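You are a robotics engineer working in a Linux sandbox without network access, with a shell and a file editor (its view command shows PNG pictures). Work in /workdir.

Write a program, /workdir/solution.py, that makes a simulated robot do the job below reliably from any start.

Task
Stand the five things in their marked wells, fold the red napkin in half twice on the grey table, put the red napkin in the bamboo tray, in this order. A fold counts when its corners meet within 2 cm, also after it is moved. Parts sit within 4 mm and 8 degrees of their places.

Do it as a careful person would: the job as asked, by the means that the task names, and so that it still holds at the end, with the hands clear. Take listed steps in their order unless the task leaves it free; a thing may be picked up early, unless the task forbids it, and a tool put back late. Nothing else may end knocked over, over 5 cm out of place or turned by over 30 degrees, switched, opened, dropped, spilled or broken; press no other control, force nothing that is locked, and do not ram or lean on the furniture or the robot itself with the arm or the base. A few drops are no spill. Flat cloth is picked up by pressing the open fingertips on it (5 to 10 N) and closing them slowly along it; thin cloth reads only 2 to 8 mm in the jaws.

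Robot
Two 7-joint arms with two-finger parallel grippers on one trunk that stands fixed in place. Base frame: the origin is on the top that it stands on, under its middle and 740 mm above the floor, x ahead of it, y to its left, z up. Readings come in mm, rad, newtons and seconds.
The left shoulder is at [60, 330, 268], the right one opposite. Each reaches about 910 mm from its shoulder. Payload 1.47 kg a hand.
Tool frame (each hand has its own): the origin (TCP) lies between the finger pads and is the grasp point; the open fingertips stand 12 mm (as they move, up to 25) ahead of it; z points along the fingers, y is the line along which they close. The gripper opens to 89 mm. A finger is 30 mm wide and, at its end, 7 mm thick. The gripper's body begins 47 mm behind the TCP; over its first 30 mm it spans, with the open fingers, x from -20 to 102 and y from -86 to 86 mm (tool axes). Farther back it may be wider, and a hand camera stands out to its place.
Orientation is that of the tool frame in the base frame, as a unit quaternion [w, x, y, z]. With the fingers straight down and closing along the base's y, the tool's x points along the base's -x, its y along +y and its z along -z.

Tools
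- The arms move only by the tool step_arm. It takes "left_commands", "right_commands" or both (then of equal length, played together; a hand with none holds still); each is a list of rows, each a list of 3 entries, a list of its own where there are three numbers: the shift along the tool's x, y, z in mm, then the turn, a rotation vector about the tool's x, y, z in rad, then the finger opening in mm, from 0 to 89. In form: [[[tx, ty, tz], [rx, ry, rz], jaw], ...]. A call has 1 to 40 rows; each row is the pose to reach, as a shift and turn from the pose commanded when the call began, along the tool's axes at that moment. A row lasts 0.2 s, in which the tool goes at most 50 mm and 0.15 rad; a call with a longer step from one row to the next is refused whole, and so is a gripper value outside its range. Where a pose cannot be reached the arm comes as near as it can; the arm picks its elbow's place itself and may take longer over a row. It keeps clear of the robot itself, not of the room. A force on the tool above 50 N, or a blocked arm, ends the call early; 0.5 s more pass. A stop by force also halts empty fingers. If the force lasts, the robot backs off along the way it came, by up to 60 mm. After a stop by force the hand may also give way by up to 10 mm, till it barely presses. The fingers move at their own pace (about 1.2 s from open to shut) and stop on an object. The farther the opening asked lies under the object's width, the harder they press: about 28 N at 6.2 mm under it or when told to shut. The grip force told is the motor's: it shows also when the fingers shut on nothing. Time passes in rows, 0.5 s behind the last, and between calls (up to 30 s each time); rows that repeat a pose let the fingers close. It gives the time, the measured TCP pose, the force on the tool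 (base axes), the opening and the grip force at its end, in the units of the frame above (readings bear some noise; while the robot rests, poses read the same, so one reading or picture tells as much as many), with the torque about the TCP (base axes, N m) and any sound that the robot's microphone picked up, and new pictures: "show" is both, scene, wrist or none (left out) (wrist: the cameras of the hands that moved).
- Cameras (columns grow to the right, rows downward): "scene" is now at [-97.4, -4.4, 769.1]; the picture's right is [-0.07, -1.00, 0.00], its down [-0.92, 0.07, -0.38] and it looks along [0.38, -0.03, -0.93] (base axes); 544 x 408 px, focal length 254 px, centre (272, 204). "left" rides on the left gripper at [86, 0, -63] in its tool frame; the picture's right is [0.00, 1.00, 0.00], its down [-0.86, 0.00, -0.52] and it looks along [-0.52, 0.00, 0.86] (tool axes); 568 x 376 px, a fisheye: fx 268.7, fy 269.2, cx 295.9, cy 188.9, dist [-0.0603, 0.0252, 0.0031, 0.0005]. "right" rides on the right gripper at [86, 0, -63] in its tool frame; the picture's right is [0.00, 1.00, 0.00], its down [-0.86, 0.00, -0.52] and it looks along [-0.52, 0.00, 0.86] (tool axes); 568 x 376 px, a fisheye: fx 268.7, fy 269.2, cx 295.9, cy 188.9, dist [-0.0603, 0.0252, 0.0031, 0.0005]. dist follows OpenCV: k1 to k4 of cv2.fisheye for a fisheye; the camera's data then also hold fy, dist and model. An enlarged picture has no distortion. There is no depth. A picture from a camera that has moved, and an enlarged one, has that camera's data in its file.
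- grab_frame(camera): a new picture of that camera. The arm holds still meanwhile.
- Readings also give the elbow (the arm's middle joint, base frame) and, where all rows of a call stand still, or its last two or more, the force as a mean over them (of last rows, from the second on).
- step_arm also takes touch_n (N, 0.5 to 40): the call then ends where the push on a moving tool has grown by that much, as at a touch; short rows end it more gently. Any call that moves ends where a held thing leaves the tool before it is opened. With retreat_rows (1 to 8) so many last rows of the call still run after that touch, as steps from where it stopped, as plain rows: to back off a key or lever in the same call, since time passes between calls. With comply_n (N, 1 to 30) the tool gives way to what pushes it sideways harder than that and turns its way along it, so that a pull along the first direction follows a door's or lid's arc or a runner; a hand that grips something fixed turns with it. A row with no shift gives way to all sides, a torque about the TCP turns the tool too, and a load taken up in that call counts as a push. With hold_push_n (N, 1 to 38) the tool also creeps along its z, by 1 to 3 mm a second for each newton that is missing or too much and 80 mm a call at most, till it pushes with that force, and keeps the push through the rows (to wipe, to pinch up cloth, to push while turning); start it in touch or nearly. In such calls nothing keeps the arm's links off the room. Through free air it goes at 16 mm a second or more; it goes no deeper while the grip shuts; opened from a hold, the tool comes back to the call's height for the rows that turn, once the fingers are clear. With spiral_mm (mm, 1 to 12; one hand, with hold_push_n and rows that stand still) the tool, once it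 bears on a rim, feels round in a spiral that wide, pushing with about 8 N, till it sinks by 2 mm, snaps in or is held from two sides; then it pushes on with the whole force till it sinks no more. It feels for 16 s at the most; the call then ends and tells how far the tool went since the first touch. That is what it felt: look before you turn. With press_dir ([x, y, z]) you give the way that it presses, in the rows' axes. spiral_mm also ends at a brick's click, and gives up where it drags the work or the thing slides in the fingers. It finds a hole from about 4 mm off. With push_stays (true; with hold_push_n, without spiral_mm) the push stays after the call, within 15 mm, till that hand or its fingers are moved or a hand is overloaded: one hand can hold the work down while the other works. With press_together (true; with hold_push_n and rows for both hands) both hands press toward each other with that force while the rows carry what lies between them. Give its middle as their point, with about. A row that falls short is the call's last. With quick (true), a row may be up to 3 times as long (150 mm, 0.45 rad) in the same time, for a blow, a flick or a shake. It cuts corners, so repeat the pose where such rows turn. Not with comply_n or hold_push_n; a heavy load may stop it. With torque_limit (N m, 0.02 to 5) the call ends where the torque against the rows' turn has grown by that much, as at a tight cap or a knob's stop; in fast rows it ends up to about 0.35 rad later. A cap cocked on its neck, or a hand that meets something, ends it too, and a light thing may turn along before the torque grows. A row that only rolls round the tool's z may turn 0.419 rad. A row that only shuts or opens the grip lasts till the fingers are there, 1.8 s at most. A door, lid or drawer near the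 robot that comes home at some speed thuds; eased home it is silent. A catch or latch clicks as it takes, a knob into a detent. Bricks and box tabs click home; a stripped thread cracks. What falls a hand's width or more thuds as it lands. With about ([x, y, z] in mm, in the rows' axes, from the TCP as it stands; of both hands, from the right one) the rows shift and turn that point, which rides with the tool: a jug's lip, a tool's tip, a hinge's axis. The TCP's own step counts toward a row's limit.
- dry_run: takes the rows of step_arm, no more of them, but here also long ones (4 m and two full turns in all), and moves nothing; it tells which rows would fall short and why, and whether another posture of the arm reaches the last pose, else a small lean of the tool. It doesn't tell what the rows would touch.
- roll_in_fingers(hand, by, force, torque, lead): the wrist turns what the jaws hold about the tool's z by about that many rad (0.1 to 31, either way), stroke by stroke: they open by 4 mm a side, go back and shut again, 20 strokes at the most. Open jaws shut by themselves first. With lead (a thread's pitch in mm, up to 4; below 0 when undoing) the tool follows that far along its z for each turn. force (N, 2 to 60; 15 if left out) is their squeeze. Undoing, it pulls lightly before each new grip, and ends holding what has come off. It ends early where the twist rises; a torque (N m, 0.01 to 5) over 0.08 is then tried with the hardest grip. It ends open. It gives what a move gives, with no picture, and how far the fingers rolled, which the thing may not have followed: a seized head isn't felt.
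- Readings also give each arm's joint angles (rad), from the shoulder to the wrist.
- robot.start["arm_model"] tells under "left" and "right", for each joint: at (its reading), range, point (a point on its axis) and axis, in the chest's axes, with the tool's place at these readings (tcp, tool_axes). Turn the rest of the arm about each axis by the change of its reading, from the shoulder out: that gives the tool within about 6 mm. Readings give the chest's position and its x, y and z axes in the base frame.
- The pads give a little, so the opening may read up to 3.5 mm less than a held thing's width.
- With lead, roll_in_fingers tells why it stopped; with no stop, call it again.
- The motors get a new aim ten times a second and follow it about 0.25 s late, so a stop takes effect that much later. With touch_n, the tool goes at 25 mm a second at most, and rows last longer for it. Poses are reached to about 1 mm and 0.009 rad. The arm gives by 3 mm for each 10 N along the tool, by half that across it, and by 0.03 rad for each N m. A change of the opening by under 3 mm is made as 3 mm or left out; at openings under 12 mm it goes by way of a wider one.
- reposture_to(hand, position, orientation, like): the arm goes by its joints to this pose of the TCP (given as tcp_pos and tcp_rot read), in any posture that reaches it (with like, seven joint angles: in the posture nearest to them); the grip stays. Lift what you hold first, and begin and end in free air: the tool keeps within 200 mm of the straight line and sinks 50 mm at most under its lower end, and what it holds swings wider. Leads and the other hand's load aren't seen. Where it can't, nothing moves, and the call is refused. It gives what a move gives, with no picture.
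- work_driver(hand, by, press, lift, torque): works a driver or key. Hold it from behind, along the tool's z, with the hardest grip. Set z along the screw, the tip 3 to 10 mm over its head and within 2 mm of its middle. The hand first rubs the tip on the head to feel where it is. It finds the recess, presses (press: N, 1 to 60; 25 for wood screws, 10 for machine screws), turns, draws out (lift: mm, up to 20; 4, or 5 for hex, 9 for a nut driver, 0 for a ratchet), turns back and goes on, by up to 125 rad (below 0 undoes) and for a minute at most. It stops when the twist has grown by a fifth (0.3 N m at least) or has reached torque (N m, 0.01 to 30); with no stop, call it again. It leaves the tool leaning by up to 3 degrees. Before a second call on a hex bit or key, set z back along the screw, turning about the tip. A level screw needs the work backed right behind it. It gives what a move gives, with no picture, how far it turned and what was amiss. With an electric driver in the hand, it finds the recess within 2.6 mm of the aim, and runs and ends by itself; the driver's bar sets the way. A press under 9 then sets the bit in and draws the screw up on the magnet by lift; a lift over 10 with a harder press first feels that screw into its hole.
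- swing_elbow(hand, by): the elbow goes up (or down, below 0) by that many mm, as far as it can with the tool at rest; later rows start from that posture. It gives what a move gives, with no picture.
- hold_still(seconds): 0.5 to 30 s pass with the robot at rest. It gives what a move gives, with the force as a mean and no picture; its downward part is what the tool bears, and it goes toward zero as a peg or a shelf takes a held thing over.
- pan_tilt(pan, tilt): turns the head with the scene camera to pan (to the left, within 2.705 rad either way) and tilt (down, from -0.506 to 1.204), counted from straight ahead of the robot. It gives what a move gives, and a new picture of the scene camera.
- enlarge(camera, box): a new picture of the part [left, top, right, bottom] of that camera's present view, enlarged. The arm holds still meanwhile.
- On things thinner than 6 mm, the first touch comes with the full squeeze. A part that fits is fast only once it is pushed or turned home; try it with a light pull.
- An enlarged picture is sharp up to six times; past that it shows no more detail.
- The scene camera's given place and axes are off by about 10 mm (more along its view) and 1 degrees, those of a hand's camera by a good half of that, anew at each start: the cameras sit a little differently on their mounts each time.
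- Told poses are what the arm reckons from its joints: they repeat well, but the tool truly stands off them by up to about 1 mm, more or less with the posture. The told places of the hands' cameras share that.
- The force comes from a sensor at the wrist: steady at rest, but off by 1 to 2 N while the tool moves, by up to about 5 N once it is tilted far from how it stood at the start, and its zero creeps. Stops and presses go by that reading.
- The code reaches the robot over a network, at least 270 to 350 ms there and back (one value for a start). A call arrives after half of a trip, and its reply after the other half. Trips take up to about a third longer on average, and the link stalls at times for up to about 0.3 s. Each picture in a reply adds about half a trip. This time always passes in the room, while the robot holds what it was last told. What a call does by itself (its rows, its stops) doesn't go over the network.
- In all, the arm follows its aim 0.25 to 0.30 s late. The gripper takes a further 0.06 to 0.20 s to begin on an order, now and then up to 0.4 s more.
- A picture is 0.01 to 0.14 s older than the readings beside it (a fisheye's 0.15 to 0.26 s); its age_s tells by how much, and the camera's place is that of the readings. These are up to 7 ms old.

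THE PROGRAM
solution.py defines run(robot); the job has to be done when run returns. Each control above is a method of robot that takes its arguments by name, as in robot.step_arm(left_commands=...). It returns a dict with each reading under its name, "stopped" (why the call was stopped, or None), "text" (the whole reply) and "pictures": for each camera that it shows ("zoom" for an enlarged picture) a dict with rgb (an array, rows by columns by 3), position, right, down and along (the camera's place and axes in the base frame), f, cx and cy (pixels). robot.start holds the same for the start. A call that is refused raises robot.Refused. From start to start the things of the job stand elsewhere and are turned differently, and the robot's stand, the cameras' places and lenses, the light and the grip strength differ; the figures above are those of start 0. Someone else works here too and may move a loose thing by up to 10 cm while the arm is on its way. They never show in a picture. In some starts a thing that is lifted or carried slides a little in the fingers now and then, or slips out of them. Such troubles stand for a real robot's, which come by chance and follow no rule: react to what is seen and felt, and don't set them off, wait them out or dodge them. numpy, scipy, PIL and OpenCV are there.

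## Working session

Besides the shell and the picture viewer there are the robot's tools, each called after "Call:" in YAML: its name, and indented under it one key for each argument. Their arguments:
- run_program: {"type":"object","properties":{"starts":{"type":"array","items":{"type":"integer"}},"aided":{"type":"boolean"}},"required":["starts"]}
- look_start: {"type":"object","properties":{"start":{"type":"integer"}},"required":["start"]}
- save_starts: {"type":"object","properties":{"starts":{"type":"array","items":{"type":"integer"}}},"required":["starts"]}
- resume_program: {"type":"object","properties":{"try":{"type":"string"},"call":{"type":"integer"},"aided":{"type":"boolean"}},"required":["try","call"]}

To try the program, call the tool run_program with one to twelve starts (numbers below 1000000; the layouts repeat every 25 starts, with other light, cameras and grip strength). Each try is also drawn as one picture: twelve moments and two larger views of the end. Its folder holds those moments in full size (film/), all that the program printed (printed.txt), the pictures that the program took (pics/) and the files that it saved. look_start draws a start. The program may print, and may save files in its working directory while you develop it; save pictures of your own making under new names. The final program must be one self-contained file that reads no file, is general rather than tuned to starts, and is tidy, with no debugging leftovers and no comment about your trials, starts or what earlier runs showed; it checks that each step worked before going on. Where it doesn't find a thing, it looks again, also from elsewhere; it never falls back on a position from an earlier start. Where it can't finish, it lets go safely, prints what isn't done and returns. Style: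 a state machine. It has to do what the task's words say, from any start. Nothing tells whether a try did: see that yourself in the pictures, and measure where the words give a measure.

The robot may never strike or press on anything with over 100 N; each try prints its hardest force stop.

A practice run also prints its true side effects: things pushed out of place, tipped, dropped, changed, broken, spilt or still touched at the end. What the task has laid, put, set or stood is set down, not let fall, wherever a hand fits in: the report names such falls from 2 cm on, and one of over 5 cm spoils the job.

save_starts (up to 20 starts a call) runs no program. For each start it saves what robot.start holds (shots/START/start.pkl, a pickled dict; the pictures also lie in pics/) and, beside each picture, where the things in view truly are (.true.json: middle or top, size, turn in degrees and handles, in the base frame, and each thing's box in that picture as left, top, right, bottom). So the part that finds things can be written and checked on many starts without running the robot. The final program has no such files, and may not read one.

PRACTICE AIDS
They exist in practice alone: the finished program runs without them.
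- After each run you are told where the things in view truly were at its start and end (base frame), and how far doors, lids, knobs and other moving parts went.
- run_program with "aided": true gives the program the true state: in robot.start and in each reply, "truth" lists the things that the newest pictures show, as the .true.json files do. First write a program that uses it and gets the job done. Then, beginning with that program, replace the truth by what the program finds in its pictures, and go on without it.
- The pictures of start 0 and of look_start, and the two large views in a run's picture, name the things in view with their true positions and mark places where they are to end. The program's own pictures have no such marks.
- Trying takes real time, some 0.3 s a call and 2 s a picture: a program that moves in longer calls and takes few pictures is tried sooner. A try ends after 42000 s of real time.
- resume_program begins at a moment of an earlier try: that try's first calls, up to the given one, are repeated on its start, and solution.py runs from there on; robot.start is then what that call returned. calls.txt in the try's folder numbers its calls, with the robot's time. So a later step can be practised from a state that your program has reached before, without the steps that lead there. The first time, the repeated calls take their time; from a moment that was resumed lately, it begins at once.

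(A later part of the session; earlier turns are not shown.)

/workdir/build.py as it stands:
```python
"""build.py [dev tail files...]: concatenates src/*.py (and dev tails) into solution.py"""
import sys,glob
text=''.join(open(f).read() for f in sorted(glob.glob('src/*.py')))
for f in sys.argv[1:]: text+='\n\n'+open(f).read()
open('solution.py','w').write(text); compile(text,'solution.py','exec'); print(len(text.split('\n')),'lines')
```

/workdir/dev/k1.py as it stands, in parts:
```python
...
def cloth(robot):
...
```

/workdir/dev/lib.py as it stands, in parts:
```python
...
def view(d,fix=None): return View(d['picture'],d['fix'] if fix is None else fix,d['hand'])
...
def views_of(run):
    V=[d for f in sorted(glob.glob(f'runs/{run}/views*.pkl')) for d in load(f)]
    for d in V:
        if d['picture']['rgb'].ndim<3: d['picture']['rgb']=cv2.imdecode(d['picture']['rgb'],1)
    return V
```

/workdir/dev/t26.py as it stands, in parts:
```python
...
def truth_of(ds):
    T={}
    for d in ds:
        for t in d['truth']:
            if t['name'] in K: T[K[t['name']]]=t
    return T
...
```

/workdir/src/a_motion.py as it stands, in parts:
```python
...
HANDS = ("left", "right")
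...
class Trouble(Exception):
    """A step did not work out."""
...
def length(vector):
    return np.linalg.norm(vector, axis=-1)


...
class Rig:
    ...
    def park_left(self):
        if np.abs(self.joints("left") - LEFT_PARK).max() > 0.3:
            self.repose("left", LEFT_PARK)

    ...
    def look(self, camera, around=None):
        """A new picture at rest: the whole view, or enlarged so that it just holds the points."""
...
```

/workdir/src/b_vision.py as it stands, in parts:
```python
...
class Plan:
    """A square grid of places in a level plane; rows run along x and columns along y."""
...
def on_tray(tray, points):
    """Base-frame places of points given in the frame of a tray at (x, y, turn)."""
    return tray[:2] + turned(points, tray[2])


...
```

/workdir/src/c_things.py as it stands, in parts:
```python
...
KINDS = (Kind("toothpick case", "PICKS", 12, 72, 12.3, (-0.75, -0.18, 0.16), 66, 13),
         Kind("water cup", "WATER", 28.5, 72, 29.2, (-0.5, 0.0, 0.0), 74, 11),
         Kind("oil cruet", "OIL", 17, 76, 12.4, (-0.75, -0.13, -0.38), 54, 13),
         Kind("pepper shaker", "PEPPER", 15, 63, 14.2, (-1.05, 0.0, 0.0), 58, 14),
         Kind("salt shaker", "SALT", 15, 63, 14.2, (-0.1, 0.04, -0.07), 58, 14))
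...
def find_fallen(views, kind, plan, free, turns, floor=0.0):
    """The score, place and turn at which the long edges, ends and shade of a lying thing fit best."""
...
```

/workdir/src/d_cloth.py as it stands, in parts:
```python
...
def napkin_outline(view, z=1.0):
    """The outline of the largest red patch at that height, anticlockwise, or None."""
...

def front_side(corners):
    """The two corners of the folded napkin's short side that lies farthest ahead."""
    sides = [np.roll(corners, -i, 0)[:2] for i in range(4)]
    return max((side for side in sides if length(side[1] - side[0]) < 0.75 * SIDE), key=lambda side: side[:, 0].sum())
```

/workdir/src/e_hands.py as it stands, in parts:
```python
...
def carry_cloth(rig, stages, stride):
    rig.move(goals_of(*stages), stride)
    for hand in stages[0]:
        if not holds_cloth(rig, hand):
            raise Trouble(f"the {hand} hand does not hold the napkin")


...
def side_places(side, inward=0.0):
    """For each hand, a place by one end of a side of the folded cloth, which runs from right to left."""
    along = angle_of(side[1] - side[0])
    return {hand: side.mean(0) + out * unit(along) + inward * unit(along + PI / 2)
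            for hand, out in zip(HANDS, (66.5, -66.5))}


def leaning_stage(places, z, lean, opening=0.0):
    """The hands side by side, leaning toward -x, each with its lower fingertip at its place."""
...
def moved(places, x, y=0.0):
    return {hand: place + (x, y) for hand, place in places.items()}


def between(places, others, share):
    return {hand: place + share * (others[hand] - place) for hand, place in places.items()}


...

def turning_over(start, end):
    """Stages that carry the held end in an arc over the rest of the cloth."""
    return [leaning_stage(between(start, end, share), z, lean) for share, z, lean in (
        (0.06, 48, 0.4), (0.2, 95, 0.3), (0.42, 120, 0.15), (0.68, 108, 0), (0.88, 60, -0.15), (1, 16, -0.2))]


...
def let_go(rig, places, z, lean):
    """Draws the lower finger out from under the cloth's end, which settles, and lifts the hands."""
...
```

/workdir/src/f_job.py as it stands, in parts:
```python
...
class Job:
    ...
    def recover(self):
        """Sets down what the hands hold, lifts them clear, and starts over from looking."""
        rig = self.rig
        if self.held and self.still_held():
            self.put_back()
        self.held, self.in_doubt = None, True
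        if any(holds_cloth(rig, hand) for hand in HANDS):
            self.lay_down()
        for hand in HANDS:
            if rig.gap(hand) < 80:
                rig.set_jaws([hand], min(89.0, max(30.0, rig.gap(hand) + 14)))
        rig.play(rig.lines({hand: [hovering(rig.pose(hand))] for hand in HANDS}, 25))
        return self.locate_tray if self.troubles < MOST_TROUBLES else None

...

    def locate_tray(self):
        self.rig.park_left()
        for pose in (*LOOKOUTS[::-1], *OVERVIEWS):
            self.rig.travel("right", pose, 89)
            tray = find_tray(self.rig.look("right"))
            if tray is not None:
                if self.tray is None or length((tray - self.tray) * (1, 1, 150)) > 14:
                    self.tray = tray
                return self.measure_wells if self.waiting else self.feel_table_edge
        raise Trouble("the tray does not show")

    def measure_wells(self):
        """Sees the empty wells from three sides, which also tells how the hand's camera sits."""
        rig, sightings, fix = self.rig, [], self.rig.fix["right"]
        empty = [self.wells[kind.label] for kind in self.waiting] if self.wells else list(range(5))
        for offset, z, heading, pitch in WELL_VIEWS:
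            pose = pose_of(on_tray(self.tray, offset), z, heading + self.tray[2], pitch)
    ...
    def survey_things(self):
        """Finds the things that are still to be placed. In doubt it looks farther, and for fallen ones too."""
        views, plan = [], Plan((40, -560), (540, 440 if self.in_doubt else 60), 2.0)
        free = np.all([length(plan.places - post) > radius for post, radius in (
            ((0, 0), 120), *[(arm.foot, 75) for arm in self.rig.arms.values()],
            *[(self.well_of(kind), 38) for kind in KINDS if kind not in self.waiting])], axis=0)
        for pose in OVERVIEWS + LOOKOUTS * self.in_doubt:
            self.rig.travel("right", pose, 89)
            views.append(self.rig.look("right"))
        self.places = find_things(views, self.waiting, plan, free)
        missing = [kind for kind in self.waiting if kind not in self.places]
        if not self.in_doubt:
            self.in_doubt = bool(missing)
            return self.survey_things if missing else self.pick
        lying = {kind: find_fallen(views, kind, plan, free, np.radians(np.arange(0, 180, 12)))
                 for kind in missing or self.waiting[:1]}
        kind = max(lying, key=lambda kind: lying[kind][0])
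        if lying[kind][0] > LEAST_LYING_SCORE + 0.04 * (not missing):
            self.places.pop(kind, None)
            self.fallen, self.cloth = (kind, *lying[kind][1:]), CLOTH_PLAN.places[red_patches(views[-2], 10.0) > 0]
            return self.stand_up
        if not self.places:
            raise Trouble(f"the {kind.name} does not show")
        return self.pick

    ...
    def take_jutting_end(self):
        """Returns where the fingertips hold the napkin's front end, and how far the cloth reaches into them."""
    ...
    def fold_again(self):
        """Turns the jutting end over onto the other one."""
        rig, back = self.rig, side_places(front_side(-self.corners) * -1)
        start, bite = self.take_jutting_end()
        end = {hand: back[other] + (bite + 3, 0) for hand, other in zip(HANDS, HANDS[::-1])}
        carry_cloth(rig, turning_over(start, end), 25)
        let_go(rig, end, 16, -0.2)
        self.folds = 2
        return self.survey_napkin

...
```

```bash
cd /workdir; cat dev/t27.py; echo ------; cat dev/trace.py; echo ------; cat dev/log.py dev/fixed.py; echo -----; cat dev/spy.py; echo ----; cat dev/sum.py; echo ----; cat dev/lib.py; ls runs | tail -20
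```

```text
exec(open('dev/t26.py').read().split('for s in range')[0])
W=Plan((40,-560),(540,440),2.0)
free=np.all([length(W.places-p)>r for p,r in (((0,0),120),((60,330),75),((60,-330),75))],axis=0)
for s in range(25,35):
    V=[d for d in views_of(f'056_start{s}') if d['tag'] in('before','fallen')]
    for i in range(0,len(V),6):
        ds=V[i:i+6]; vs=[view(x) for x in ds]; T=truth_of(ds); pl=find_things(vs,KINDS,W,free); out=[]
        for k in KINDS:
            c=np.array(T[k]['centre'][:2]); up=T[k]['tilt']<20
            if up and (k not in pl or length(pl[k]-c)>6): out.append(f"{k.label} got {pl.get(k)} true {c}")
            if not up and k in pl: out.append(f"{k.label} tilt {T[k]['tilt']} stands {pl[k]}")
            if i==0 or not up:
                r=find_fallen(vs,k,W,free,np.radians(np.arange(0,180,12))); out.append(f"{k.label[:2]}{'' if up else '!'} {r[0]:.2f}")
        print(s,' '.join(out))
------
# dev: traces states and key functions
def _wrap_state(name):
    f = getattr(Job, name)
    def g(self, *a):
        self.rig.tag = name; print('STATE', name, self.rig.reading['clock'], 'call', self.rig.robot.n)
        return f(self, *a)
    g.__name__ = name; setattr(Job, name, g)
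for _n in 'recover locate_tray measure_wells survey_things pick carry place check_seat feel_table_edge survey_napkin spread fold_once slide_out fold_again stow check_tray lay_down stand_up take_back flick'.split():
    if hasattr(Job, _n): _wrap_state(_n)
_outl = Job.napkin_outlines
def _outl2(self, *a):
    o = _outl(self, *a); t = self.rig.robot.true('red napkin')
    if t:
        c = np.array(t['own_corners']); print('   TRUE', c.astype(int).tolist(), t['lies_open'], 'top', t['top_z'], 'max', length(c[:, None] - c).max().round())
    sq, stray = square_of(o[len(o) // 2]); print('   square', sq.round().astype(int).tolist(), 'sides', length(sq - np.roll(sq, 1, 0)).round(), 'stray', round(stray, 1), 'area', round(area_of(o[len(o) // 2]) / SIDE ** 2, 2), 'front', self.front)
    self.rig.robot.nap = t
    return o
Job.napkin_outlines = _outl2
_hold = take_hold
def take_hold(rig, plan):
    t = getattr(rig.robot, 'nap', None); pinches = plan.pinches
    c = np.array(t['own_corners']) if isinstance(t, dict) else np.zeros((1, 3))
    print('   pinch', 'fine' if plan.draw else 'rough', {h: (p[:2].round().tolist(), float(round(p[3], 1)), 'corner', int(length(c[:, :2] - p[:2]).argmin()), round(length(c[:, :2] - p[:2]).min())) for h, p in pinches.items()})
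    try: _hold(rig, plan)
    finally: print('   pinched', [rig.gap(h) for h in pinches])
_scoop = scoop_up
def scoop_up(rig, *a):
    try: return _scoop(rig, *a)
    finally: print('   scooped', [rig.gap(h) for h in HANDS])
_feel = Rig.feel
def _feel2(self, goals, *a):
    r = _feel(self, goals, *a)
    print('   feel', r, [(self.measured(h)[0].round(1).tolist(), float(round(self.measured(h)[0][2] - goals[h][-1][2], 1)), self.force(h).tolist()) for h in goals]); return r
Rig.feel = _feel2
_tt = trace_top
def trace_top(view, kind, place, floor, *a):
    r = _tt(view, kind, place, floor, *a); print('   top', kind.label, floor, None if r is None else r - place); return r
def main(robot):
    job = Job(robot)
    if 'VARY' in globals(): VARY(robot)
    if robot.start['clock'] > 5:
        job.rig.fix['right'] = FIX; job.waiting = []; job.tray = np.array([300.5, TRAY_Y, 0.]); job.wells = {'x': 0}
        job.locate_tray = RESUME(job) if 'RESUME' in globals() else job.locate_tray
    job.run()
run = dev_run(main)
------
import sys, pickle, time, traceback
np.set_printoptions(precision=2, suppress=True, linewidth=170)
class Logged:
    """dev wrapper: logs calls"""
    def __init__(s, robot):
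        s.r = robot; s.start = robot.start; s.Refused = robot.Refused; s.n = 0; s.f = open('calls.log', 'w'); s.truth = robot.start.get('truth'); s.t0=time.time()
        if len(s.start.get('pictures', {})) < 3:
            s.start = dict(s.start); s.start['pictures'] = dict(pickle.load(open('/workdir/shots/0/start.pkl', 'rb'))['pictures'], **s.start.get('pictures', {}))
    nap = None
    def __getattr__(s, name):
        def call(**kw):
            r = getattr(s.r, name)(**kw); s.n += 1
            if r.get('truth'): s.truth = r['truth']
            o = {k: (len(v) if k.endswith('commands') else v) for k, v in kw.items() if k not in ('like', 'orientation')}
            line = f"{s.n} {name} {o} real {time.time()-s.t0:.0f}"
            if 'right_tcp_pos' in r:
                hs = [h for h in HANDS if h + '_commands' in kw or kw.get('hand') == h]
                line += f" t={r['clock']} " + ' '.join(f"|{h[0]} {r[h+'_tcp_pos']} F{r[h+'_force']} gap {r[h+'_finger_gap']} gf {r[h+'_grip_force']}" for h in hs) + f" {r['stopped']}"
            keys = ('clock','left_','right_','chest','head','left joints','right joints','left elbow','right elbow')
            if name not in ('enlarge','grab_frame'):
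                for l in r['text'].split('\n'):
                    if l and not l.startswith(keys) and 'every row is in reach' not in l: line += '\n      > ' + l[:330]
            print(line, file=s.f, flush=True)
            return r
        return call
    def true(s, name):
        for t in s.truth or []:
            if t['name'] == name: return t
def keep(name, obj):
    pickle.dump(obj, open(name + '.pkl', 'wb'))
VIEWS = []
_look = Rig.look
def look_logged(self, camera, around=None):
    v = _look(self, camera, around)
    VIEWS.append(dict(picture=dict(v.picture, rgb=cv2.imencode('.png', np.asarray(v.picture['rgb'], np.uint8))[1]), hand=v.hand, fix=self.fix[camera].copy(), camera=camera, truth=self.robot.truth, n=self.robot.n, tag=getattr(self, 'tag', '')))
    return v
Rig.look = look_logged
def dev_run(main):
    def run(robot):
        sys.stdout = open('log.txt', 'w', buffering=1)
        try: main(Logged(robot))
        except Exception: traceback.print_exc(file=sys.stdout)
        for i in range(0, len(VIEWS), 70): keep('views' + (str(i // 70) if i else ''), VIEWS[i:i + 70])
    return run
FIX = np.array([-0.6489991083952897, -0.5666983016593325, 4.95923738472077, -0.00046913073776190035, -0.0029383405060898673, -0.0033614319477180167]); TRAY_Y = 270
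-----
# dev: extra pictures around the face grip and the releases
def snap(rig, tag, hands=('left',), jaw=True):
    old = getattr(rig, 'tag', '')
    for hand in hands:
        rig.tag = tag
        if jaw:
            r = rig.robot.enlarge(camera=hand, box=[110, 90, 480, 340]); v = r['pictures']['zoom']
            VIEWS.append(dict(picture=dict(v, rgb=cv2.imencode('.png', np.asarray(v['rgb'], np.uint8))[1]), n=rig.robot.n, tag=tag))
        else: rig.look(hand)
    rig.tag = old; t = rig.robot.true('red napkin')
    if t: c = np.array(t['own_corners']); print('   SNAP', tag, c.astype(int).tolist(), 'max', length(c[:, None] - c).max().round(), [rig.gap(h) for h in HANDS])
_scoop2 = scoop_up
def scoop_up(rig, *a):
    try: return _scoop2(rig, *a)
    finally: snap(rig, 'scooped', HANDS)
_letgo = let_go
def let_go(rig, *a):
    snap(rig, 'down'); _letgo(rig, *a); snap(rig, 'laid', jaw=False)
----
import sys,re,glob,os
# compact trace: sum.py RUN [cloth]
for d in sorted(glob.glob(f'runs/{sys.argv[1]}*'),key=lambda d:int(d.split('start')[1])):
    out=[]
    for l in open(d+'/log.txt'):
        l=l.rstrip()
        m=re.match(r'STATE (\w+) ([\d.]+) call (\d+)',l)
        if m:
            if m[1] in('spread','fold_once','fold_again','stow','lay_down','stand_up'): out.append(f'{m[1].upper()}@{m[3]}')
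            elif m[1]=='check_seat': out.append('+')
            last=m[3]
        elif l.startswith('Trouble'): out.append(f'[{l[9:60]}@{last}]')
        elif 'TRUE' in l: m=re.search(r'\]\] ([\d.]+) top [\d.]+ max ([\d.]+)',l); out.append(f'{m[1]}'+(f'/{m[2][:-2]}' if float(m[2])<60 else ''))
        elif l.startswith('   pinch '): out.append(''.join(f'{h[0]}{c}' if int(x)<45 else f'{h[0]}x' for h,c,x in re.findall(r"'(left|right)': .*?'corner', (\d), (\d+)",l)))
        elif l.startswith('   pinched') and re.search(r'[\[ ]0\.[04]',l): out.append('miss')
        elif l.startswith(('Not done','The job','Traceback','LOST')): out.append(l[:70])
    short=[]
    for o in out:
        key=re.sub(r'@\d+','',o)
        if short and o[0]=='[' and key==re.sub(r'@\d+|\*+','',short[-1]): short[-1]+='*'
        else: short.append(o)
    print(os.path.basename(d)+':',' '.join(short).replace('+ +','++').replace('+ +','++'))
----
import pickle,json,time,glob,sys
for f in sorted(glob.glob('src/*.py')): exec(open(f).read())
np.set_printoptions(precision=2, suppress=True, linewidth=170)
def load(p): return pickle.load(open(p,'rb'))
def things(s):
    th={}
    for c in ['scene','left','right']:
        for t in json.load(open(f'shots/{s%25}/pics/000_{c}.true.json'))['things']: th.setdefault(t['name'],t)
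    return th
def view(d,fix=None): return View(d['picture'],d['fix'] if fix is None else fix,d['hand'])
def save(im,name='a'): cv2.imwrite(f'pics/{name}.png',np.clip(im,0,255).astype('u1')[:,:,::-1])
def tile(ims,cols):
    H=max(i.shape[0] for i in ims);W=max(i.shape[1] for i in ims)
    ims=[np.pad(i,((0,H-i.shape[0]),(0,W-i.shape[1]),(0,0))) for i in ims]
    while len(ims)%cols: ims.append(ims[0]*0)
    return np.vstack([np.hstack(ims[i:i+cols]) for i in range(0,len(ims),cols)])
S0=load('shots/0/start.pkl'); ARMS={h:Arm(S0['arm_model'][h],np.array(S0['chest position'])) for h in HANDS}

def views_of(run):
    V=[d for f in sorted(glob.glob(f'runs/{run}/views*.pkl')) for d in load(f)]
    for d in V:
        if d['picture']['rgb'].ndim<3: d['picture']['rgb']=cv2.imdecode(d['picture']['rgb'],1)
    return V
046_start0
047_start0
048_start0
049_start0
050_start0
051_start0
052_start0
053_start0
054_start0
055_start0
056_start25
056_start26
056_start27
056_start28
056_start29
056_start30
056_start31
056_start32
056_start33
056_start34
```

```bash
cd /workdir; cat dev/t26.py; cat > dev/t28.py <<'E'
exec(open('dev/t26.py').read().split('for s in range')[0])
W=Plan((40,-560),(540,440),2.0)
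free=np.all([length(W.places-p)>r for p,r in (((0,0),120),((60,330),75),((60,-330),75))],axis=0)
for s in range(25,35):
    V=[d for d in views_of(f'056_start{s}') if d['tag'] in('before',)]
    ds=V[:6]; vs=[view(x) for x in ds]; T=truth_of(ds); out=[]
    for k in KINDS:
        r=find_fallen(vs,k,W,free,np.radians(np.arange(0,180,12)))
        if r[0]>0.11:
            near=min(KINDS,key=lambda o:length(np.array(T[o]['centre'][:2])-r[1]))
            out.append(f"{k.label[:2]} {r[0]:.2f} at {r[1]} {np.degrees(r[2]):.0f} near {near.label[:2]} {length(np.array(T[near]['centre'][:2])-r[1]):.0f};")
    print(s,' '.join(out))
E
time python3 dev/t28.py
```

```text
exec(open('dev/lib.py').read())
K={k.name:k for k in KINDS}
W=Plan((40,-560),(540,420),2.0); plan=Plan((40,-560),(540,100),2.0)
def truth_of(ds):
    T={}
    for d in ds:
        for t in d['truth']:
            if t['name'] in K: T[K[t['name']]]=t
    return T
for s in range(25,35):
    V=views_of(f'056_start{s}'); tray=np.array([300.5,things(s)['bamboo tray']['centre'][1] if 'bamboo tray' in things(s) else 270,0])
    free=((length(plan.places)>120)&(beyond_tray(tray,plan.places)>5)&(length(plan.places-ARMS['right'].foot)>75))
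    i=0
    while i<len(V):
        d=V[i]
        if d['tag'] in('before','fallen'):
            ds=V[i:i+6]; i+=6; vs=[view(x) for x in ds]; T=truth_of(ds); out=[]
            for n in (3,5):
                pl=find_things(vs[:n],KINDS,plan,free); sc=standing_scores(vs[:n],KINDS,plan)
                for k in KINDS:
                    c=np.array(T[k]['centre'][:2]); at=sc[k][length(plan.places-c)<4].max()
                    if T[k]['tilt']<20 and (k not in pl or length(pl[k]-c)>6 or at<0.2): out.append(f"n{n} {k.label} at {at:.2f} got {pl.get(k)} true {c}")
                    if 45<T[k]['tilt']<135 and k in pl: out.append(f"n{n} LYING {k.label} stands {sc[k][length(plan.places-pl[k])<1].max():.2f} {pl[k]-c}")
            for k in KINDS:
                if 45<T[k]['tilt']<135:
                    r=find_fallen(vs[:5],k,W,1.0,np.radians(np.arange(0,180,12))); last=r,k,vs
                    out.append(f"fallen {k.label} {r[0]:.2f} err {r[1]-T[k]['centre'][:2]}")
            print(s,d['tag'],' | '.join(out))
        elif d['tag']=='stand_up':
            i+=1; (sc,p,t),k,vs=last; v=view(d); h=angle_of(d['hand'][1][:,0]); c=truth_of([d]).get(k,{'centre':[0,0]})['centre'][:2]
            r=find_fallen([v],k,Plan(p-70,p+71,2.0),1.0,h+np.radians(np.arange(-20,21,5)))
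            print(f'     end {k.label} {r[0]:.2f} err {r[1]-c} turn {r[2]-h:.2f} marks {end_marks(v,k,r[1],0,r[2]):.2f}')
        else: i+=1
25 WA 0.17 at [430. 430.] 0 near WA 650; OI 0.13 at [446. 438.] 0 near WA 660; PE 0.17 at [454. 438.] 0 near WA 661; SA 0.28 at [454. 438.] 0 near WA 661;
26 PE 0.11 at [452. 438.] 0 near SA 690; SA 0.21 at [452. 438.] 0 near SA 690;
27 SA 0.12 at [388. 414.] 0 near PE 649;
28 SA 0.11 at [134. 306.] 84 near PI 486;
29 SA 0.19 at [450. 438.] 0 near WA 713;
30 SA 0.13 at [ 480. -374.] 96 near PI 37;
31 WA 0.11 at [424. 438.] 0 near SA 673; PE 0.14 at [448. 438.] 0 near SA 680; SA 0.25 at [448. 438.] 0 near SA 680;
32 WA 0.14 at [308. 438.] 0 near WA 595; SA 0.18 at [446. 434.] 0 near WA 644;
33 WA 0.13 at [430. 438.] 12 near PE 674; PE 0.18 at [450. 438.] 0 near PE 675; SA 0.32 at [450. 438.] 0 near PE 675;
34 SA 0.14 at [456. 438.] 0 near WA 654;
real	2m57.134s
user	5m44.248s
sys	0m0.987s
```

```bash
cd /workdir; cat runs/055_start0/log.txt; cat dev/vw.py; cat dev/pv.py; cat dev/pv2.py
```

```text
STATE survey_napkin 366.8 call 0
   TRUE [[487, 58, 1], [153, 59, 1], [149, 59, 9], [480, 59, 2]] 0.49 top 10.0 max 338.0
   square [[148, 59], [153, -107], [485, -103], [485, 62]] sides [337. 167. 333. 165.] stray 4.5 area 0.5 front 500.6
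STATE slide_out 369.4 call 3
STATE survey_napkin 393.7 call 12
   TRUE [[522, 58, -9], [191, 64, 1], [187, 64, 9], [518, 58, 0]] 0.5 top 9.0 max 336.0
   square [[186, 61], [185, -104], [520, -104], [519, 61]] sides [333. 165. 336. 165.] stray 3.3 area 0.5 front 500.6
STATE fold_again 409.1 call 17
   scooped [2.4, 2.8]
   SNAP scooped [[512, 57, 28], [199, 68, 1], [195, 68, 9], [510, 56, 27]] max 318.0 [2.4, 2.8]
   SNAP down [[202, 58, 36], [198, 68, 1], [194, 68, 10], [201, 57, 33]] max 37.0 [2.0, 2.4]
   SNAP laid [[173, 60, 4], [197, 68, 1], [193, 69, 7], [174, 59, 1]] max 25.0 [27.6, 28.4]
STATE survey_napkin 444.9 call 33
   TRUE [[173, 60, 4], [197, 68, 1], [193, 69, 7], [174, 59, 1]] 0.27 top 18.0 max 25.0
   square [[172, 63], [176, -108], [342, -104], [343, 67]] sides [171. 171. 165. 170.] stray 7.3 area 0.26 front 500.6
STATE slide_out 461.4 call 38
STATE survey_napkin 494.0 call 48
   TRUE [[353, 59, 3], [378, 67, 1], [373, 68, 7], [355, 58, 1]] 0.26 top 12.0 max 26.0
   square [[354, 63], [360, -107], [529, -101], [526, 69]] sides [173. 170. 169. 170.] stray 6.8 area 0.26 front 500.6
STATE stow 509.5 call 53
   scooped [7.2, 2.8]
   SNAP scooped [[355, 50, 6], [370, 62, 1], [366, 62, 7], [355, 50, 1]] max 20.0 [7.2, 2.8]
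   SNAP down [[259, 316, 11], [276, 328, 6], [266, 327, 13], [260, 316, 8]] max 21.0 [6.4, 2.8]
   SNAP laid [[266, 320, 10], [283, 332, 6], [274, 331, 11], [267, 319, 7]] max 21.0 [27.6, 28.4]
STATE check_tray 547.0 call 69
   TRUE [[266, 320, 10], [283, 332, 6], [274, 331, 11], [267, 319, 7]] 0.27 top 20.0 max 21.0
   square [[266, 326], [275, 154], [442, 164], [436, 328]] sides [170. 172. 167. 164.] stray 7.6 area 0.26 front 500.6
The job is done.
"""vw.py RUN[:tagfilter] ... : tiles saved views"""
import sys
exec(open('dev/lib.py').read())
ims=[]; cols=4; W=320
for a in sys.argv[1:]:
    if a.startswith("w="): W=int(a[2:])
for a in sys.argv[1:]:
    if a.startswith('cols='): cols=int(a[5:]); continue
    if a.startswith('w='): W=int(a[2:]); continue
    run,*f=a.split(':')
    for d in views_of(run):
        if f and not any(x==d['tag'] or x==str(d['n']) for x in f): continue
        im=np.ascontiguousarray(d['picture']['rgb']).astype('u1'); im=cv2.resize(im,(W,int(im.shape[0]*W/im.shape[1])),interpolation=cv2.INTER_AREA)
        im=(255*(im/255.)**0.7).astype('u1')
        cv2.putText(im,f"{run.replace('_start',' s')} {d['n']} {d['tag']}",(3,12),0,0.4,(255,255,0),1); ims.append(im)
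save(tile(ims,cols))
# pv.py RUN_startS:from-to ... : plan pictures of the middle lookout in napkin surveys
exec(open('dev/lib.py').read())
P=Plan((110,-340),(520,130),2.1)
def draw(d,label):
    v=view(d); im=np.ascontiguousarray(np.clip(P.draw(v,v.rgb,1.0)[::-1,::-1]*1.25,0,255))
    px=lambda p:tuple(int(a) for a in (np.array(im.shape[1::-1])-1-P.pixel_of(p[:2])))
    t=[t for t in d['truth'] or [] if t['name']=='red napkin']
    for i,c in enumerate(t[0]['own_corners'] if t else []):
        cv2.circle(im,px(np.array(c)),2,(0,255,0),-1); cv2.putText(im,str(i),px(np.array(c)+[-6*i+8,-5,0]),0,0.35,(0,255,0),1)
    cv2.putText(im,label,(2,12),0,0.4,(255,255,0),1); return im
if __name__=='__main__':
    ims=[]
    for a in sys.argv[1:]:
        run,_,r=a.partition(':'); lo,hi=map(int,r.split('-')) if r else (0,9999); last=None
        for d in views_of(run):
            if d['tag']=='survey_napkin' and lo<=d['n']<=hi and length(d['hand'][0]-LOOKOUTS[1][:3])<9:
                c=str([t['own_corners'] for t in d['truth'] or [] if t['name']=='red napkin'])
                if last is None or d['n']-last>9: ims.append(draw(d,f"{run[-2:]} {d['n']}"))
                last=d['n']
    save(tile(ims,8))
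import sys
sys.argv, args = sys.argv[:1], sys.argv[1:]
src=open("dev/pv.py").read().split("if __name__")[0].replace('Plan((110,-340),(520,130),2.1)','Plan(*eval(__import__("os").environ.get("PLAN","((110,-310),(530,130),1.15)")))'); exec(src)
ims=[]
for a in args:
    run,_,r=a.partition(':'); ks=[int(k) for k in r.split(',')]; last=None; k=0
    for d in views_of(run):
        if d['tag']=='survey_napkin' and length(d['hand'][0]-LOOKOUTS[1][:3])<9:
            if last is None or d['n']-last>9:
                if k in ks: ims.append(draw(d,f"{run[-2:]} {d['n']}"))
                k+=1
            last=d['n']
save(tile(ims,4))
```

```bash
cd /workdir; python3 dev/vw.py 055_start0:scooped,down,laid,check_tray,survey_napkin w=400 cols=4; cat runs/055_start0/calls.txt | sed -n 195,215p | cut -c1-150
```

```text
195 407.8 s step_arm
196 409.1 s hold_still
197 409.4 s grab_frame
198 416.0 s reposture_to
199 417.4 s step_arm
200 422.5 s step_arm
201 422.8 s dry_run
202 424.2 s hold_still
203 424.5 s grab_frame
204 428.0 s step_arm
205 432.1 s step_arm
206 432.4 s enlarge
207 432.9 s enlarge
208 437.8 s step_arm
209 438.1 s enlarge
210 440.4 s step_arm
211 443.6 s step_arm
212 444.9 s hold_still
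213 445.3 s grab_frame
214 451.4 s reposture_to
215 458.0 s reposture_toTraceback (most recent call last):
  File "/workdir/dev/vw.py", line 16, in <module>
    save(tile(ims,cols))
         ~~~~^^^^^^^^^^
  File "<string>", line 13, in tile
ValueError: max() iterable argument is empty
```

View /workdir/pics/a.png

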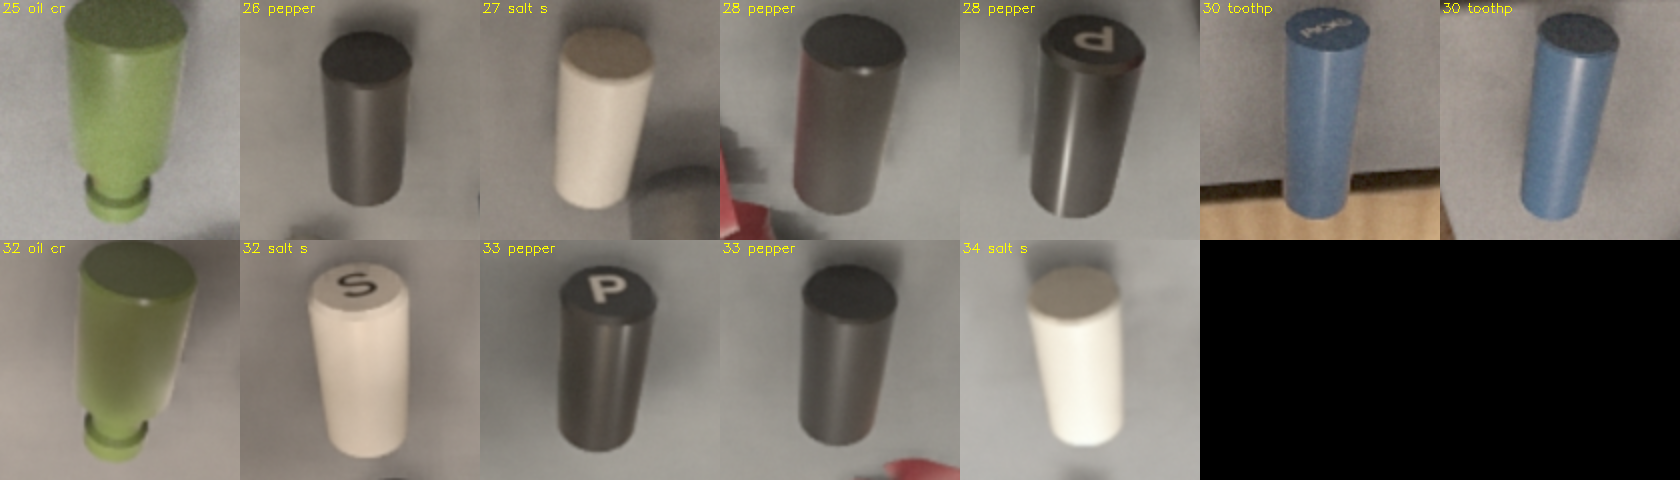

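```bash
cd /workdir; ls -la runs/055_start0 runs/055_start0/pics | head -60; df -h . | tail -1
```

```text
runs/055_start0:
total 6888
drwxr-xr-x   4 agent agent    4096 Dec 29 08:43 .
drwxr-xr-x 106 agent agent    4096 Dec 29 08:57 ..
-rw-r--r--   1 agent agent    8756 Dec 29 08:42 calls.log
-rw-r--r--   1 agent agent    5414 Jan  1  1970 calls.txt
drwxr-xr-x   2 agent agent    4096 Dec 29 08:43 film
-rw-r--r--   1 agent agent 1295656 Jan  1  1970 film.png
-rw-r--r--   1 agent agent    1950 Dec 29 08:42 log.txt
drwxr-xr-x   2 agent agent    4096 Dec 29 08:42 pics
-rw-r--r--   1 agent agent       0 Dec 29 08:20 printed.txt
-rw-r--r--   1 agent agent   87000 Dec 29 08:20 solution.py
-rw-r--r--   1 agent agent 5623379 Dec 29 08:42 views.pkl

runs/055_start0/pics:
total 5672
drwxr-xr-x 2 agent agent   4096 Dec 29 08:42 .
drwxr-xr-x 4 agent agent   4096 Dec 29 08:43 ..
-rw-r--r-- 1 agent agent    264 Jan  1  1970 219_right.json
-rw-r--r-- 1 agent agent 249917 Jan  1  1970 219_right.png
-rw-r--r-- 1 agent agent    264 Jan  1  1970 222_right.json
-rw-r--r-- 1 agent agent 250126 Jan  1  1970 222_right.png
-rw-r--r-- 1 agent agent    271 Jan  1  1970 228_right.json
-rw-r--r-- 1 agent agent 234844 Jan  1  1970 228_right.png
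-rw-r--r-- 1 agent agent    262 Jan  1  1970 238_right.json
-rw-r--r-- 1 agent agent 252735 Jan  1  1970 238_right.png
-rw-r--r-- 1 agent agent    274 Jan  1  1970 244_right.json
-rw-r--r-- 1 agent agent 242235 Jan  1  1970 244_right.png
-rw-r--r-- 1 agent agent    197 Jan  1  1970 248_zoom.json
-rw-r--r-- 1 agent agent 468336 Jan  1  1970 248_zoom.png
-rw-r--r-- 1 agent agent    194 Jan  1  1970 249_zoom.json
-rw-r--r-- 1 agent agent 358527 Jan  1  1970 249_zoom.png
-rw-r--r-- 1 agent agent    197 Jan  1  1970 251_zoom.json
-rw-r--r-- 1 agent agent 460404 Jan  1  1970 251_zoom.png
-rw-r--r-- 1 agent agent    275 Jan  1  1970 255_left.json
-rw-r--r-- 1 agent agent 315780 Jan  1  1970 255_left.png
-rw-r--r-- 1 agent agent    261 Jan  1  1970 261_right.json
-rw-r--r-- 1 agent agent 250326 Jan  1  1970 261_right.png
-rw-r--r-- 1 agent agent    271 Jan  1  1970 268_right.json
-rw-r--r-- 1 agent agent 231089 Jan  1  1970 268_right.png
-rw-r--r-- 1 agent agent    264 Jan  1  1970 278_right.json
-rw-r--r-- 1 agent agent 249445 Jan  1  1970 278_right.png
-rw-r--r-- 1 agent agent    274 Jan  1  1970 284_right.json
-rw-r--r-- 1 agent agent 243281 Jan  1  1970 284_right.png
-rw-r--r-- 1 agent agent    196 Jan  1  1970 287_zoom.json
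-rw-r--r-- 1 agent agent 466617 Jan  1  1970 287_zoom.png
-rw-r--r-- 1 agent agent    197 Jan  1  1970 288_zoom.json
-rw-r--r-- 1 agent agent 358299 Jan  1  1970 288_zoom.png
-rw-r--r-- 1 agent agent    197 Jan  1  1970 291_zoom.json
-rw-r--r-- 1 agent agent 478021 Jan  1  1970 291_zoom.png
-rw-r--r-- 1 agent agent    271 Jan  1  1970 295_left.json
-rw-r--r-- 1 agent agent 320774 Jan  1  1970 295_left.png
-rw-r--r-- 1 agent agent    264 Jan  1  1970 300_right.json
-rw-r--r-- 1 agent agent 249904 Jan  1  1970 300_right.png
/dev/vda        252G  2.7G   79G   4% /
```

```bash
cd /workdir; python3 dev/vw.py 055_start0:scooped:down:laid:check_tray:survey_napkin:fold_again w=400 cols=4
```

```text
(no output)
```

View /workdir/pics/a.png

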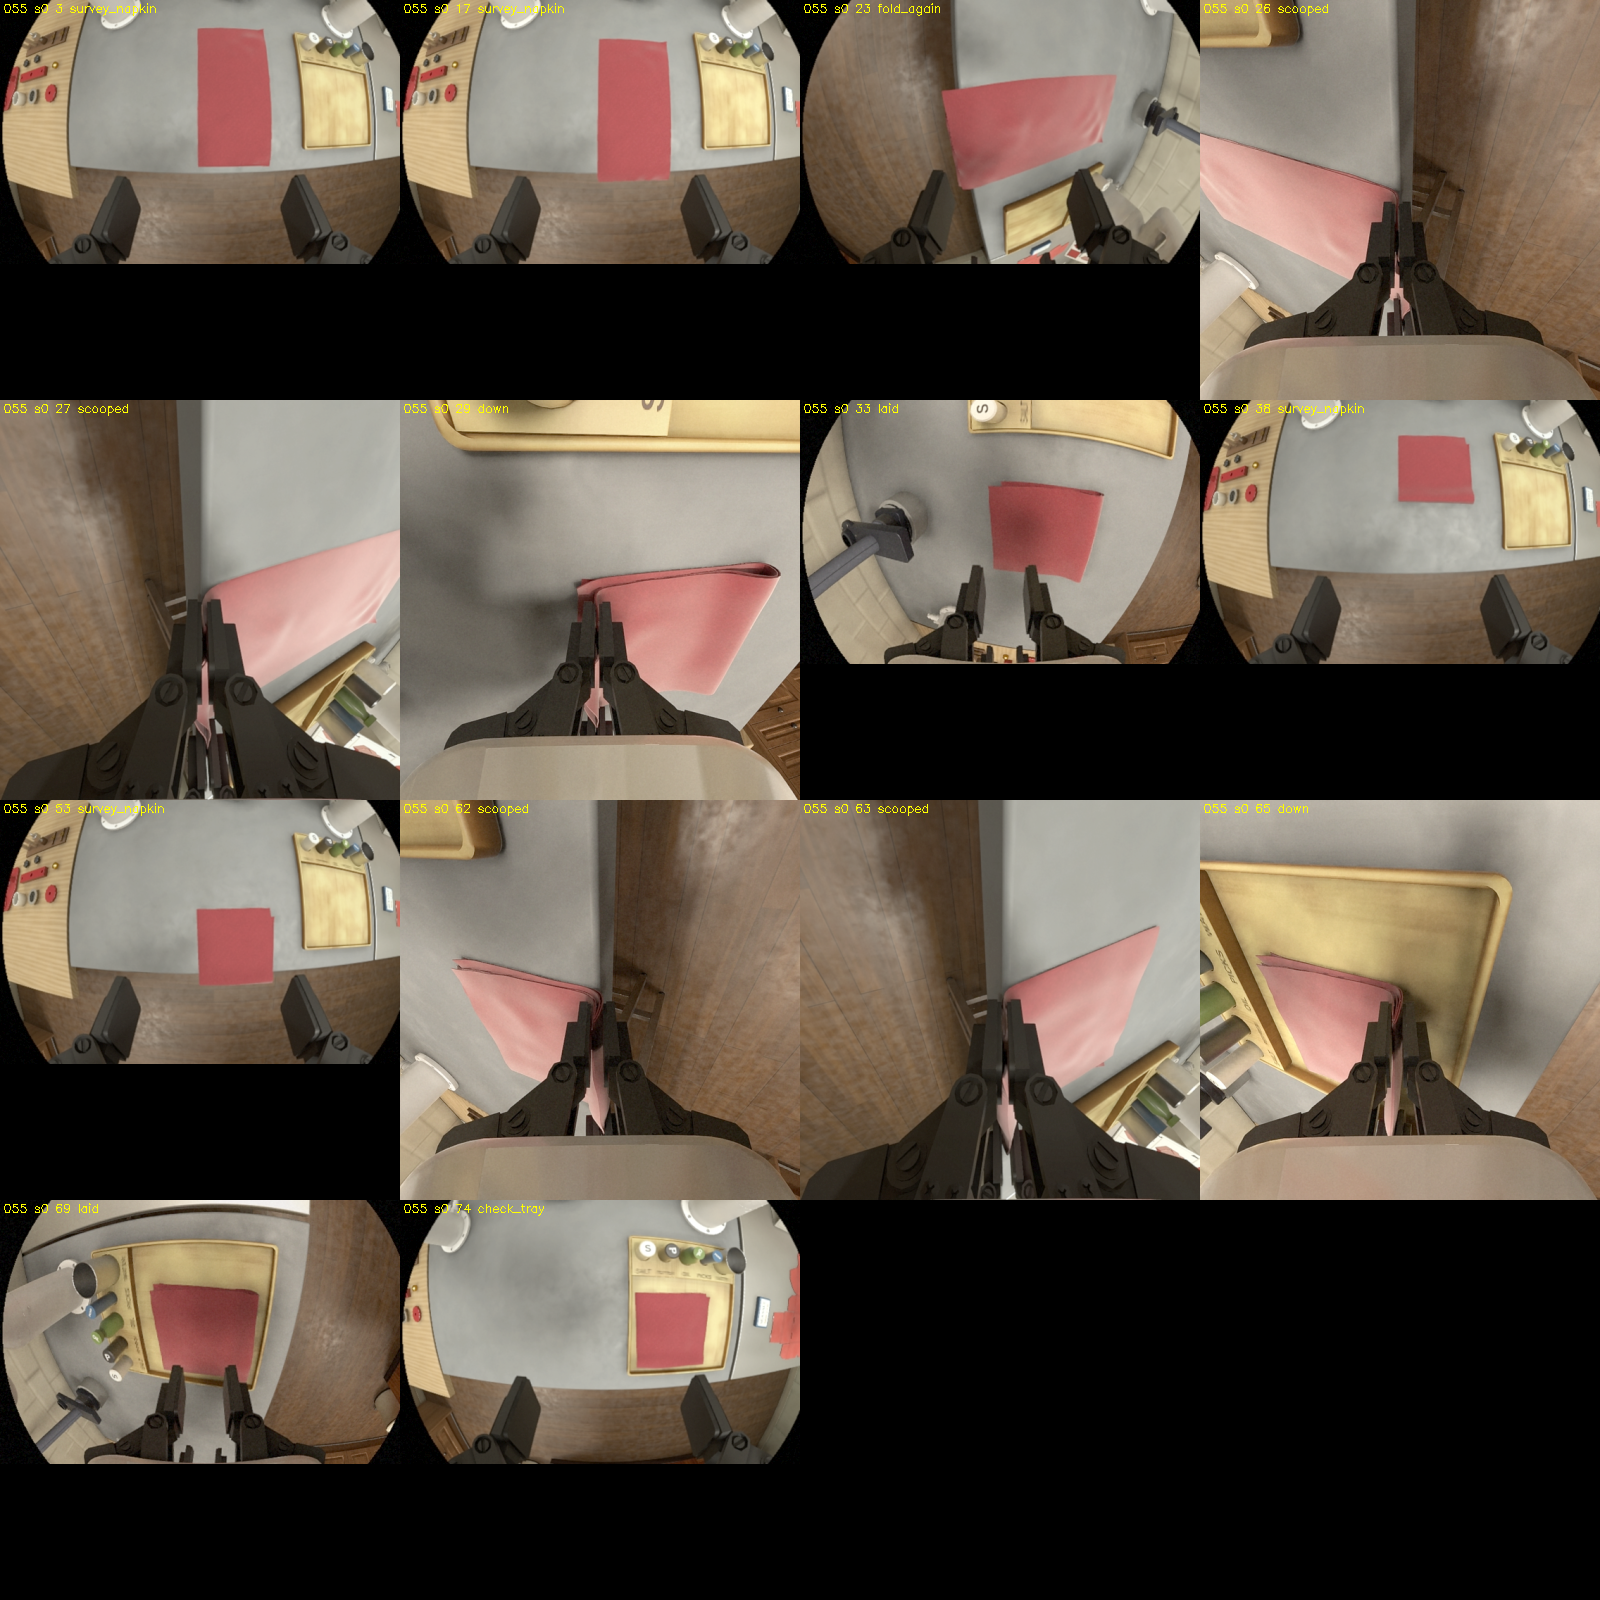

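```bash
cd /workdir; python3 - <<'E'
import re
def sub(f,a,b):
    s=open(f).read(); assert s.count(a)==1,(f,a,s.count(a)); open(f,'w').write(s.replace(a,b))
sub('src/d_cloth.py','''def front_side(corners):
    """The two corners of the folded napkin's short side that lies farthest ahead."""''','''def edges_at(outline, corner):
    """The x and the y at which the outline's two edges run close by a corner."""
    near, far = np.abs(outline - corner).T, np.abs(outline - corner).T[::-1]
    parts = [line[mask] for line, mask in zip(outline.T, (near < 22) & (far > near + 6) & (far < 45))]
    if min(len(part) for part in parts) < 4:
        raise Trouble("the napkin's corner is not where it was seen")
    return np.array([np.median(part) for part in parts])


def front_side(corners):
    """The two corners of the folded napkin's short side that lies farthest ahead, from right to left."""''')
sub('src/e_hands.py','''def turning_over(start, end):
    """Stages that carry the held end in an arc over the rest of the cloth."""
    return [leaning_stage(between(start, end, share), z, lean) for share, z, lean in (
        (0.06, 48, 0.4), (0.2, 95, 0.3), (0.42, 120, 0.15), (0.68, 108, 0), (0.88, 60, -0.15), (1, 16, -0.2))]
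''','''def turning_over(start, end):
    """Stages that carry the held end in an arc over the rest of the cloth; the third is the highest."""
    return [leaning_stage(between(start, end, share), z, lean) for share, z, lean in (
        (0.07, 48, 0.4), (0.22, 95, 0.3), (0.45, 120, 0.15), (0.7, 104, 0), (0.9, 58, -0.15), (1, 16, -0.2))]
''')
sub('src/f_job.py','''        """Turns the jutting end over onto the other one."""
        rig, back = self.rig, side_places(front_side(-self.corners) * -1)
        start, bite = self.take_jutting_end()
        end = {hand: back[other] + (bite + 3, 0) for hand, other in zip(HANDS, HANDS[::-1])}
        carry_cloth(rig, turning_over(start, end), 25)
        let_go(rig, end, 16, -0.2)
''','''        """Turns the jutting end over, so that its loose corners come onto those of the other end.

        What the fingers have drawn in while they shut shows in how far the other end has followed.
        """
        rig, back = self.rig, -front_side(-self.corners)[::-1]
        head, tail = [edges_at(self.outline, side[1]) for side in (front_side(self.corners), back)]
        start, _ = self.take_jutting_end()
        places = side_places(back)
        end = moved(places, *(tail - places["left"] + (head - start["left"]) * (1, -1) + (5, 0)))
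        carry_cloth(rig, turning_over(start, moved(end, 16))[:3], 25)
        outline = napkin_outline(rig.look("right"), 2.0)
        drawn = np.zeros(2) if outline is None else edges_at(outline, tail + (8, 0)) - tail
        end = moved(end, 2 * drawn[0], drawn[1])
        carry_cloth(rig, turning_over(start, end)[3:], 25)
        let_go(rig, end, 16, -0.2)
''')
sub('src/f_job.py','''        rig = self.rig
        start, bite = self.take_jutting_end()
        end = side_places(on_tray(self.tray, np.array([[126 - bite, -108], [126 - bite, 58]])))
''','''        rig = self.rig
        self.sight_tray()
        start, bite = self.take_jutting_end()
        end = side_places(on_tray(self.tray, np.array([[114 - bite, -103], [114 - bite, 63]])))
''')
sub('src/f_job.py','''    def locate_tray(self):
        self.rig.park_left()
''','''    def sight_tray(self):
        """Finds the tray roughly; a closer measure of it is kept unless it has moved."""
        self.rig.park_left()
''')
sub('src/f_job.py','''                return self.measure_wells if self.waiting else self.feel_table_edge
        raise Trouble("the tray does not show")
''','''                return
        raise Trouble("the tray does not show")

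    def locate_tray(self):
        self.sight_tray()
        return self.measure_wells if self.waiting else self.feel_table_edge
''')
sub('src/f_job.py','''(540, 440 if self.in_doubt else 60), 2.0)''','''(540, self.tray[1] + 125 if self.in_doubt else 60), 2.0)''')
s=open('dev/trace.py').read()
s=s.replace("def main(robot):","""_ea = edges_at
def edges_at(o, c):
    r = _ea(o, c); print('   edges', c, r); return r
def main(robot):""")
open('dev/trace.py','w').write(s)
s=open('dev/sum.py').read()
s=s.replace("('spread','fold_once','fold_again','stow','lay_down','stand_up')","('spread','fold_once','fold_again','stow','lay_down','stand_up','slide_out')")
s=s.replace("""elif l.startswith('   pinch '): out.append(""","""elif l.startswith('   pinch '): out.append(l[9]+':'+""")
open('dev/sum.py','w').write(s)
E
python3 build.py dev/log.py dev/fixed.py dev/trace.py; python3 dev/sum.py 041
```

```text
1994 lines
041_start0: +++++ 0.32 SPREAD@138 (:l2r3 0.95 FOLD_ONCE@161 (:lxrx 0.49 FOLD_AGAIN@180 (:rx (:lx 0.33 0.33 SPREAD@212 (:l3rx [a hand fell short of its goal@212] LAY_DOWN@223 0.27 SPREAD@240 (:l2r1 0.85 SPREAD@263 (:l3r0 0.89 SPREAD@295 (:l3r0 0.92 SPREAD@319 (:l3r0 0.89 FOLD_ONCE@343 (:lxrx 0.5 FOLD_AGAIN@361 (:rx (:lx 0.25/40 STOW@384 (:lxrx 0.25 The job is done.
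041_start3: +++ [stopped in row 6 (right hand): the held thing left @112] LOST {'name': 'pepper shaker', 'centre': [370.0, -173.0, 15.0], 'size' Not done: the pepper shaker is not in its well; the salt shaker is not
041_start4: +++++ 0.33 SPREAD@140 (:l2r3 0.78 SPREAD@163 (:l2r3 0.83 FOLD_ONCE@185 (:lxrx 0.49 FOLD_AGAIN@204 (:rx (:lx 0.3 0.3 SPREAD@236 (:l2rx miss (:rx [a hand fell short of its goal@236] LAY_DOWN@249 0.21 SPREAD@267 (:l3rx 0.27 SPREAD@289 (:l2rx miss (:rx miss (:rx 0.38 SPREAD@318 (:l2r3 miss (:l2 0.73 Not done: the napkin is not folded twice; the napkin is not in the tra
041_start9: +++++ 0.36 SPREAD@137 (:l2r3 miss (:r3 0.96 FOLD_ONCE@162 (:lxrx 0.5 FOLD_AGAIN@180 (:rx (:lx 0.25/57 STOW@203 (:lxrx 0.27 0.27 0.27 SPREAD@233 (:lx 0.28 SPREAD@256 (:lxr2 0.68 SPREAD@277 (:l3r2 miss (:l3 miss (:l3 0.82 FOLD_ONCE@307 (:lxrx miss (:lx 0.49 FOLD_AGAIN@332 (:rx (:lx 0.28 0.28 SPREAD@364 (:lxrx miss (:lx 0.68 SPREAD@391 (:lxrx 0.62 Not done: the napkin is not folded twice; the napkin is not in the tra
041_start11: +++++ 0.33 SPREAD@137 (:l2r3 (:l2 0.89 FOLD_ONCE@163 (:lxrx 0.49 FOLD_AGAIN@182 (:rx (:lx 0.27 0.27 SPREAD@214 (:lxrx miss (:lxrx 0.27 SPREAD@249 (:lxrx (:rx 0.27 SPREAD@274 (:lxrx 0.69 SPREAD@314 (:lxrx 0.6 SPREAD@357 (:l3rx miss (:l3 0.71 Not done: the napkin is not folded twice; the napkin is not in the tra
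041_start13: +++++ 0.31 SPREAD@147 (:l2r3 miss (:l2 0.69 SPREAD@174 (:l2r3 [the left hand does not hold the napkin@174] LAY_DOWN@184 [the napkin does not show@192]************ Not done: the napkin is not folded twice; the napkin is not in the tra
041_start14: +++++ 0.32 SPREAD@140 (:l2r3 0.79 SPREAD@163 (:l3r0 [the left hand does not hold the napkin@163] 0.15 SPREAD@196 (:r3 0.23 SPREAD@215 (:l3r1 0.61 SPREAD@246 (:lxr1 0.64 SPREAD@277 (:l1r2 0.85 Not done: the napkin is not folded twice; the napkin is not in the tra
041_start17: + [the water cup is not where it was seen@42]************* Not done: the water cup is not in its well; the oil cruet is not in it
041_start19: ++++ [the salt shaker does not go into its well@129] + 0.31 SPREAD@201 (:l2r3 0.85 FOLD_ONCE@224 (:lxrx 0.5 FOLD_AGAIN@243 (:rx (:lx 0.26/43 0.26/43 SPREAD@275 (:l1rx (:rx 0.3 SPREAD@302 (:l3rx 0.35 SPREAD@326 (:l3rx 0.4 SPREAD@350 (:l3rx miss (:l3 0.44 SPREAD@378 (:l2rx miss (:rx [the left hand does not hold the napkin@378] LAY_DOWN@389 [the left arm did not arrive@389] LAY_DOWN@391 0.16 Not done: the napkin is not folded twice; the napkin is not in the tra
041_start20: +++ [the pepper shaker is not in the fingers@89] LOST {'name': 'pepper shaker', 'centre': [401.0, -426.0, 32.0], 'size' [the pepper shaker is not where it was seen@133] [the pepper shaker is not in the fingers@157] LOST {'name': 'pepper shaker', 'centre': [401.0, -426.0, 32.0], 'size' [the pepper shaker is not where it was seen@201]*** [the pepper shaker is not in the fingers@297] LOST {'name': 'pepper shaker', 'centre': [404.0, -426.0, 32.0], 'size' [the pepper shaker is not where it was seen@341] [the pepper shaker is not in the fingers@365] LOST {'name': 'pepper shaker', 'centre': [404.0, -426.0, 32.0], 'size' [the pepper shaker is not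 where it was seen@409]*** Not done: the pepper shaker is not in its well; the salt shaker is not
```

```bash
cd /workdir; echo "MOST_TROUBLES=5; MOST_SPREADS=5" > dev/lim.py; python3 build.py dev/log.py dev/fixed.py dev/trace.py dev/lim.py
```

```text
1997 lines
```

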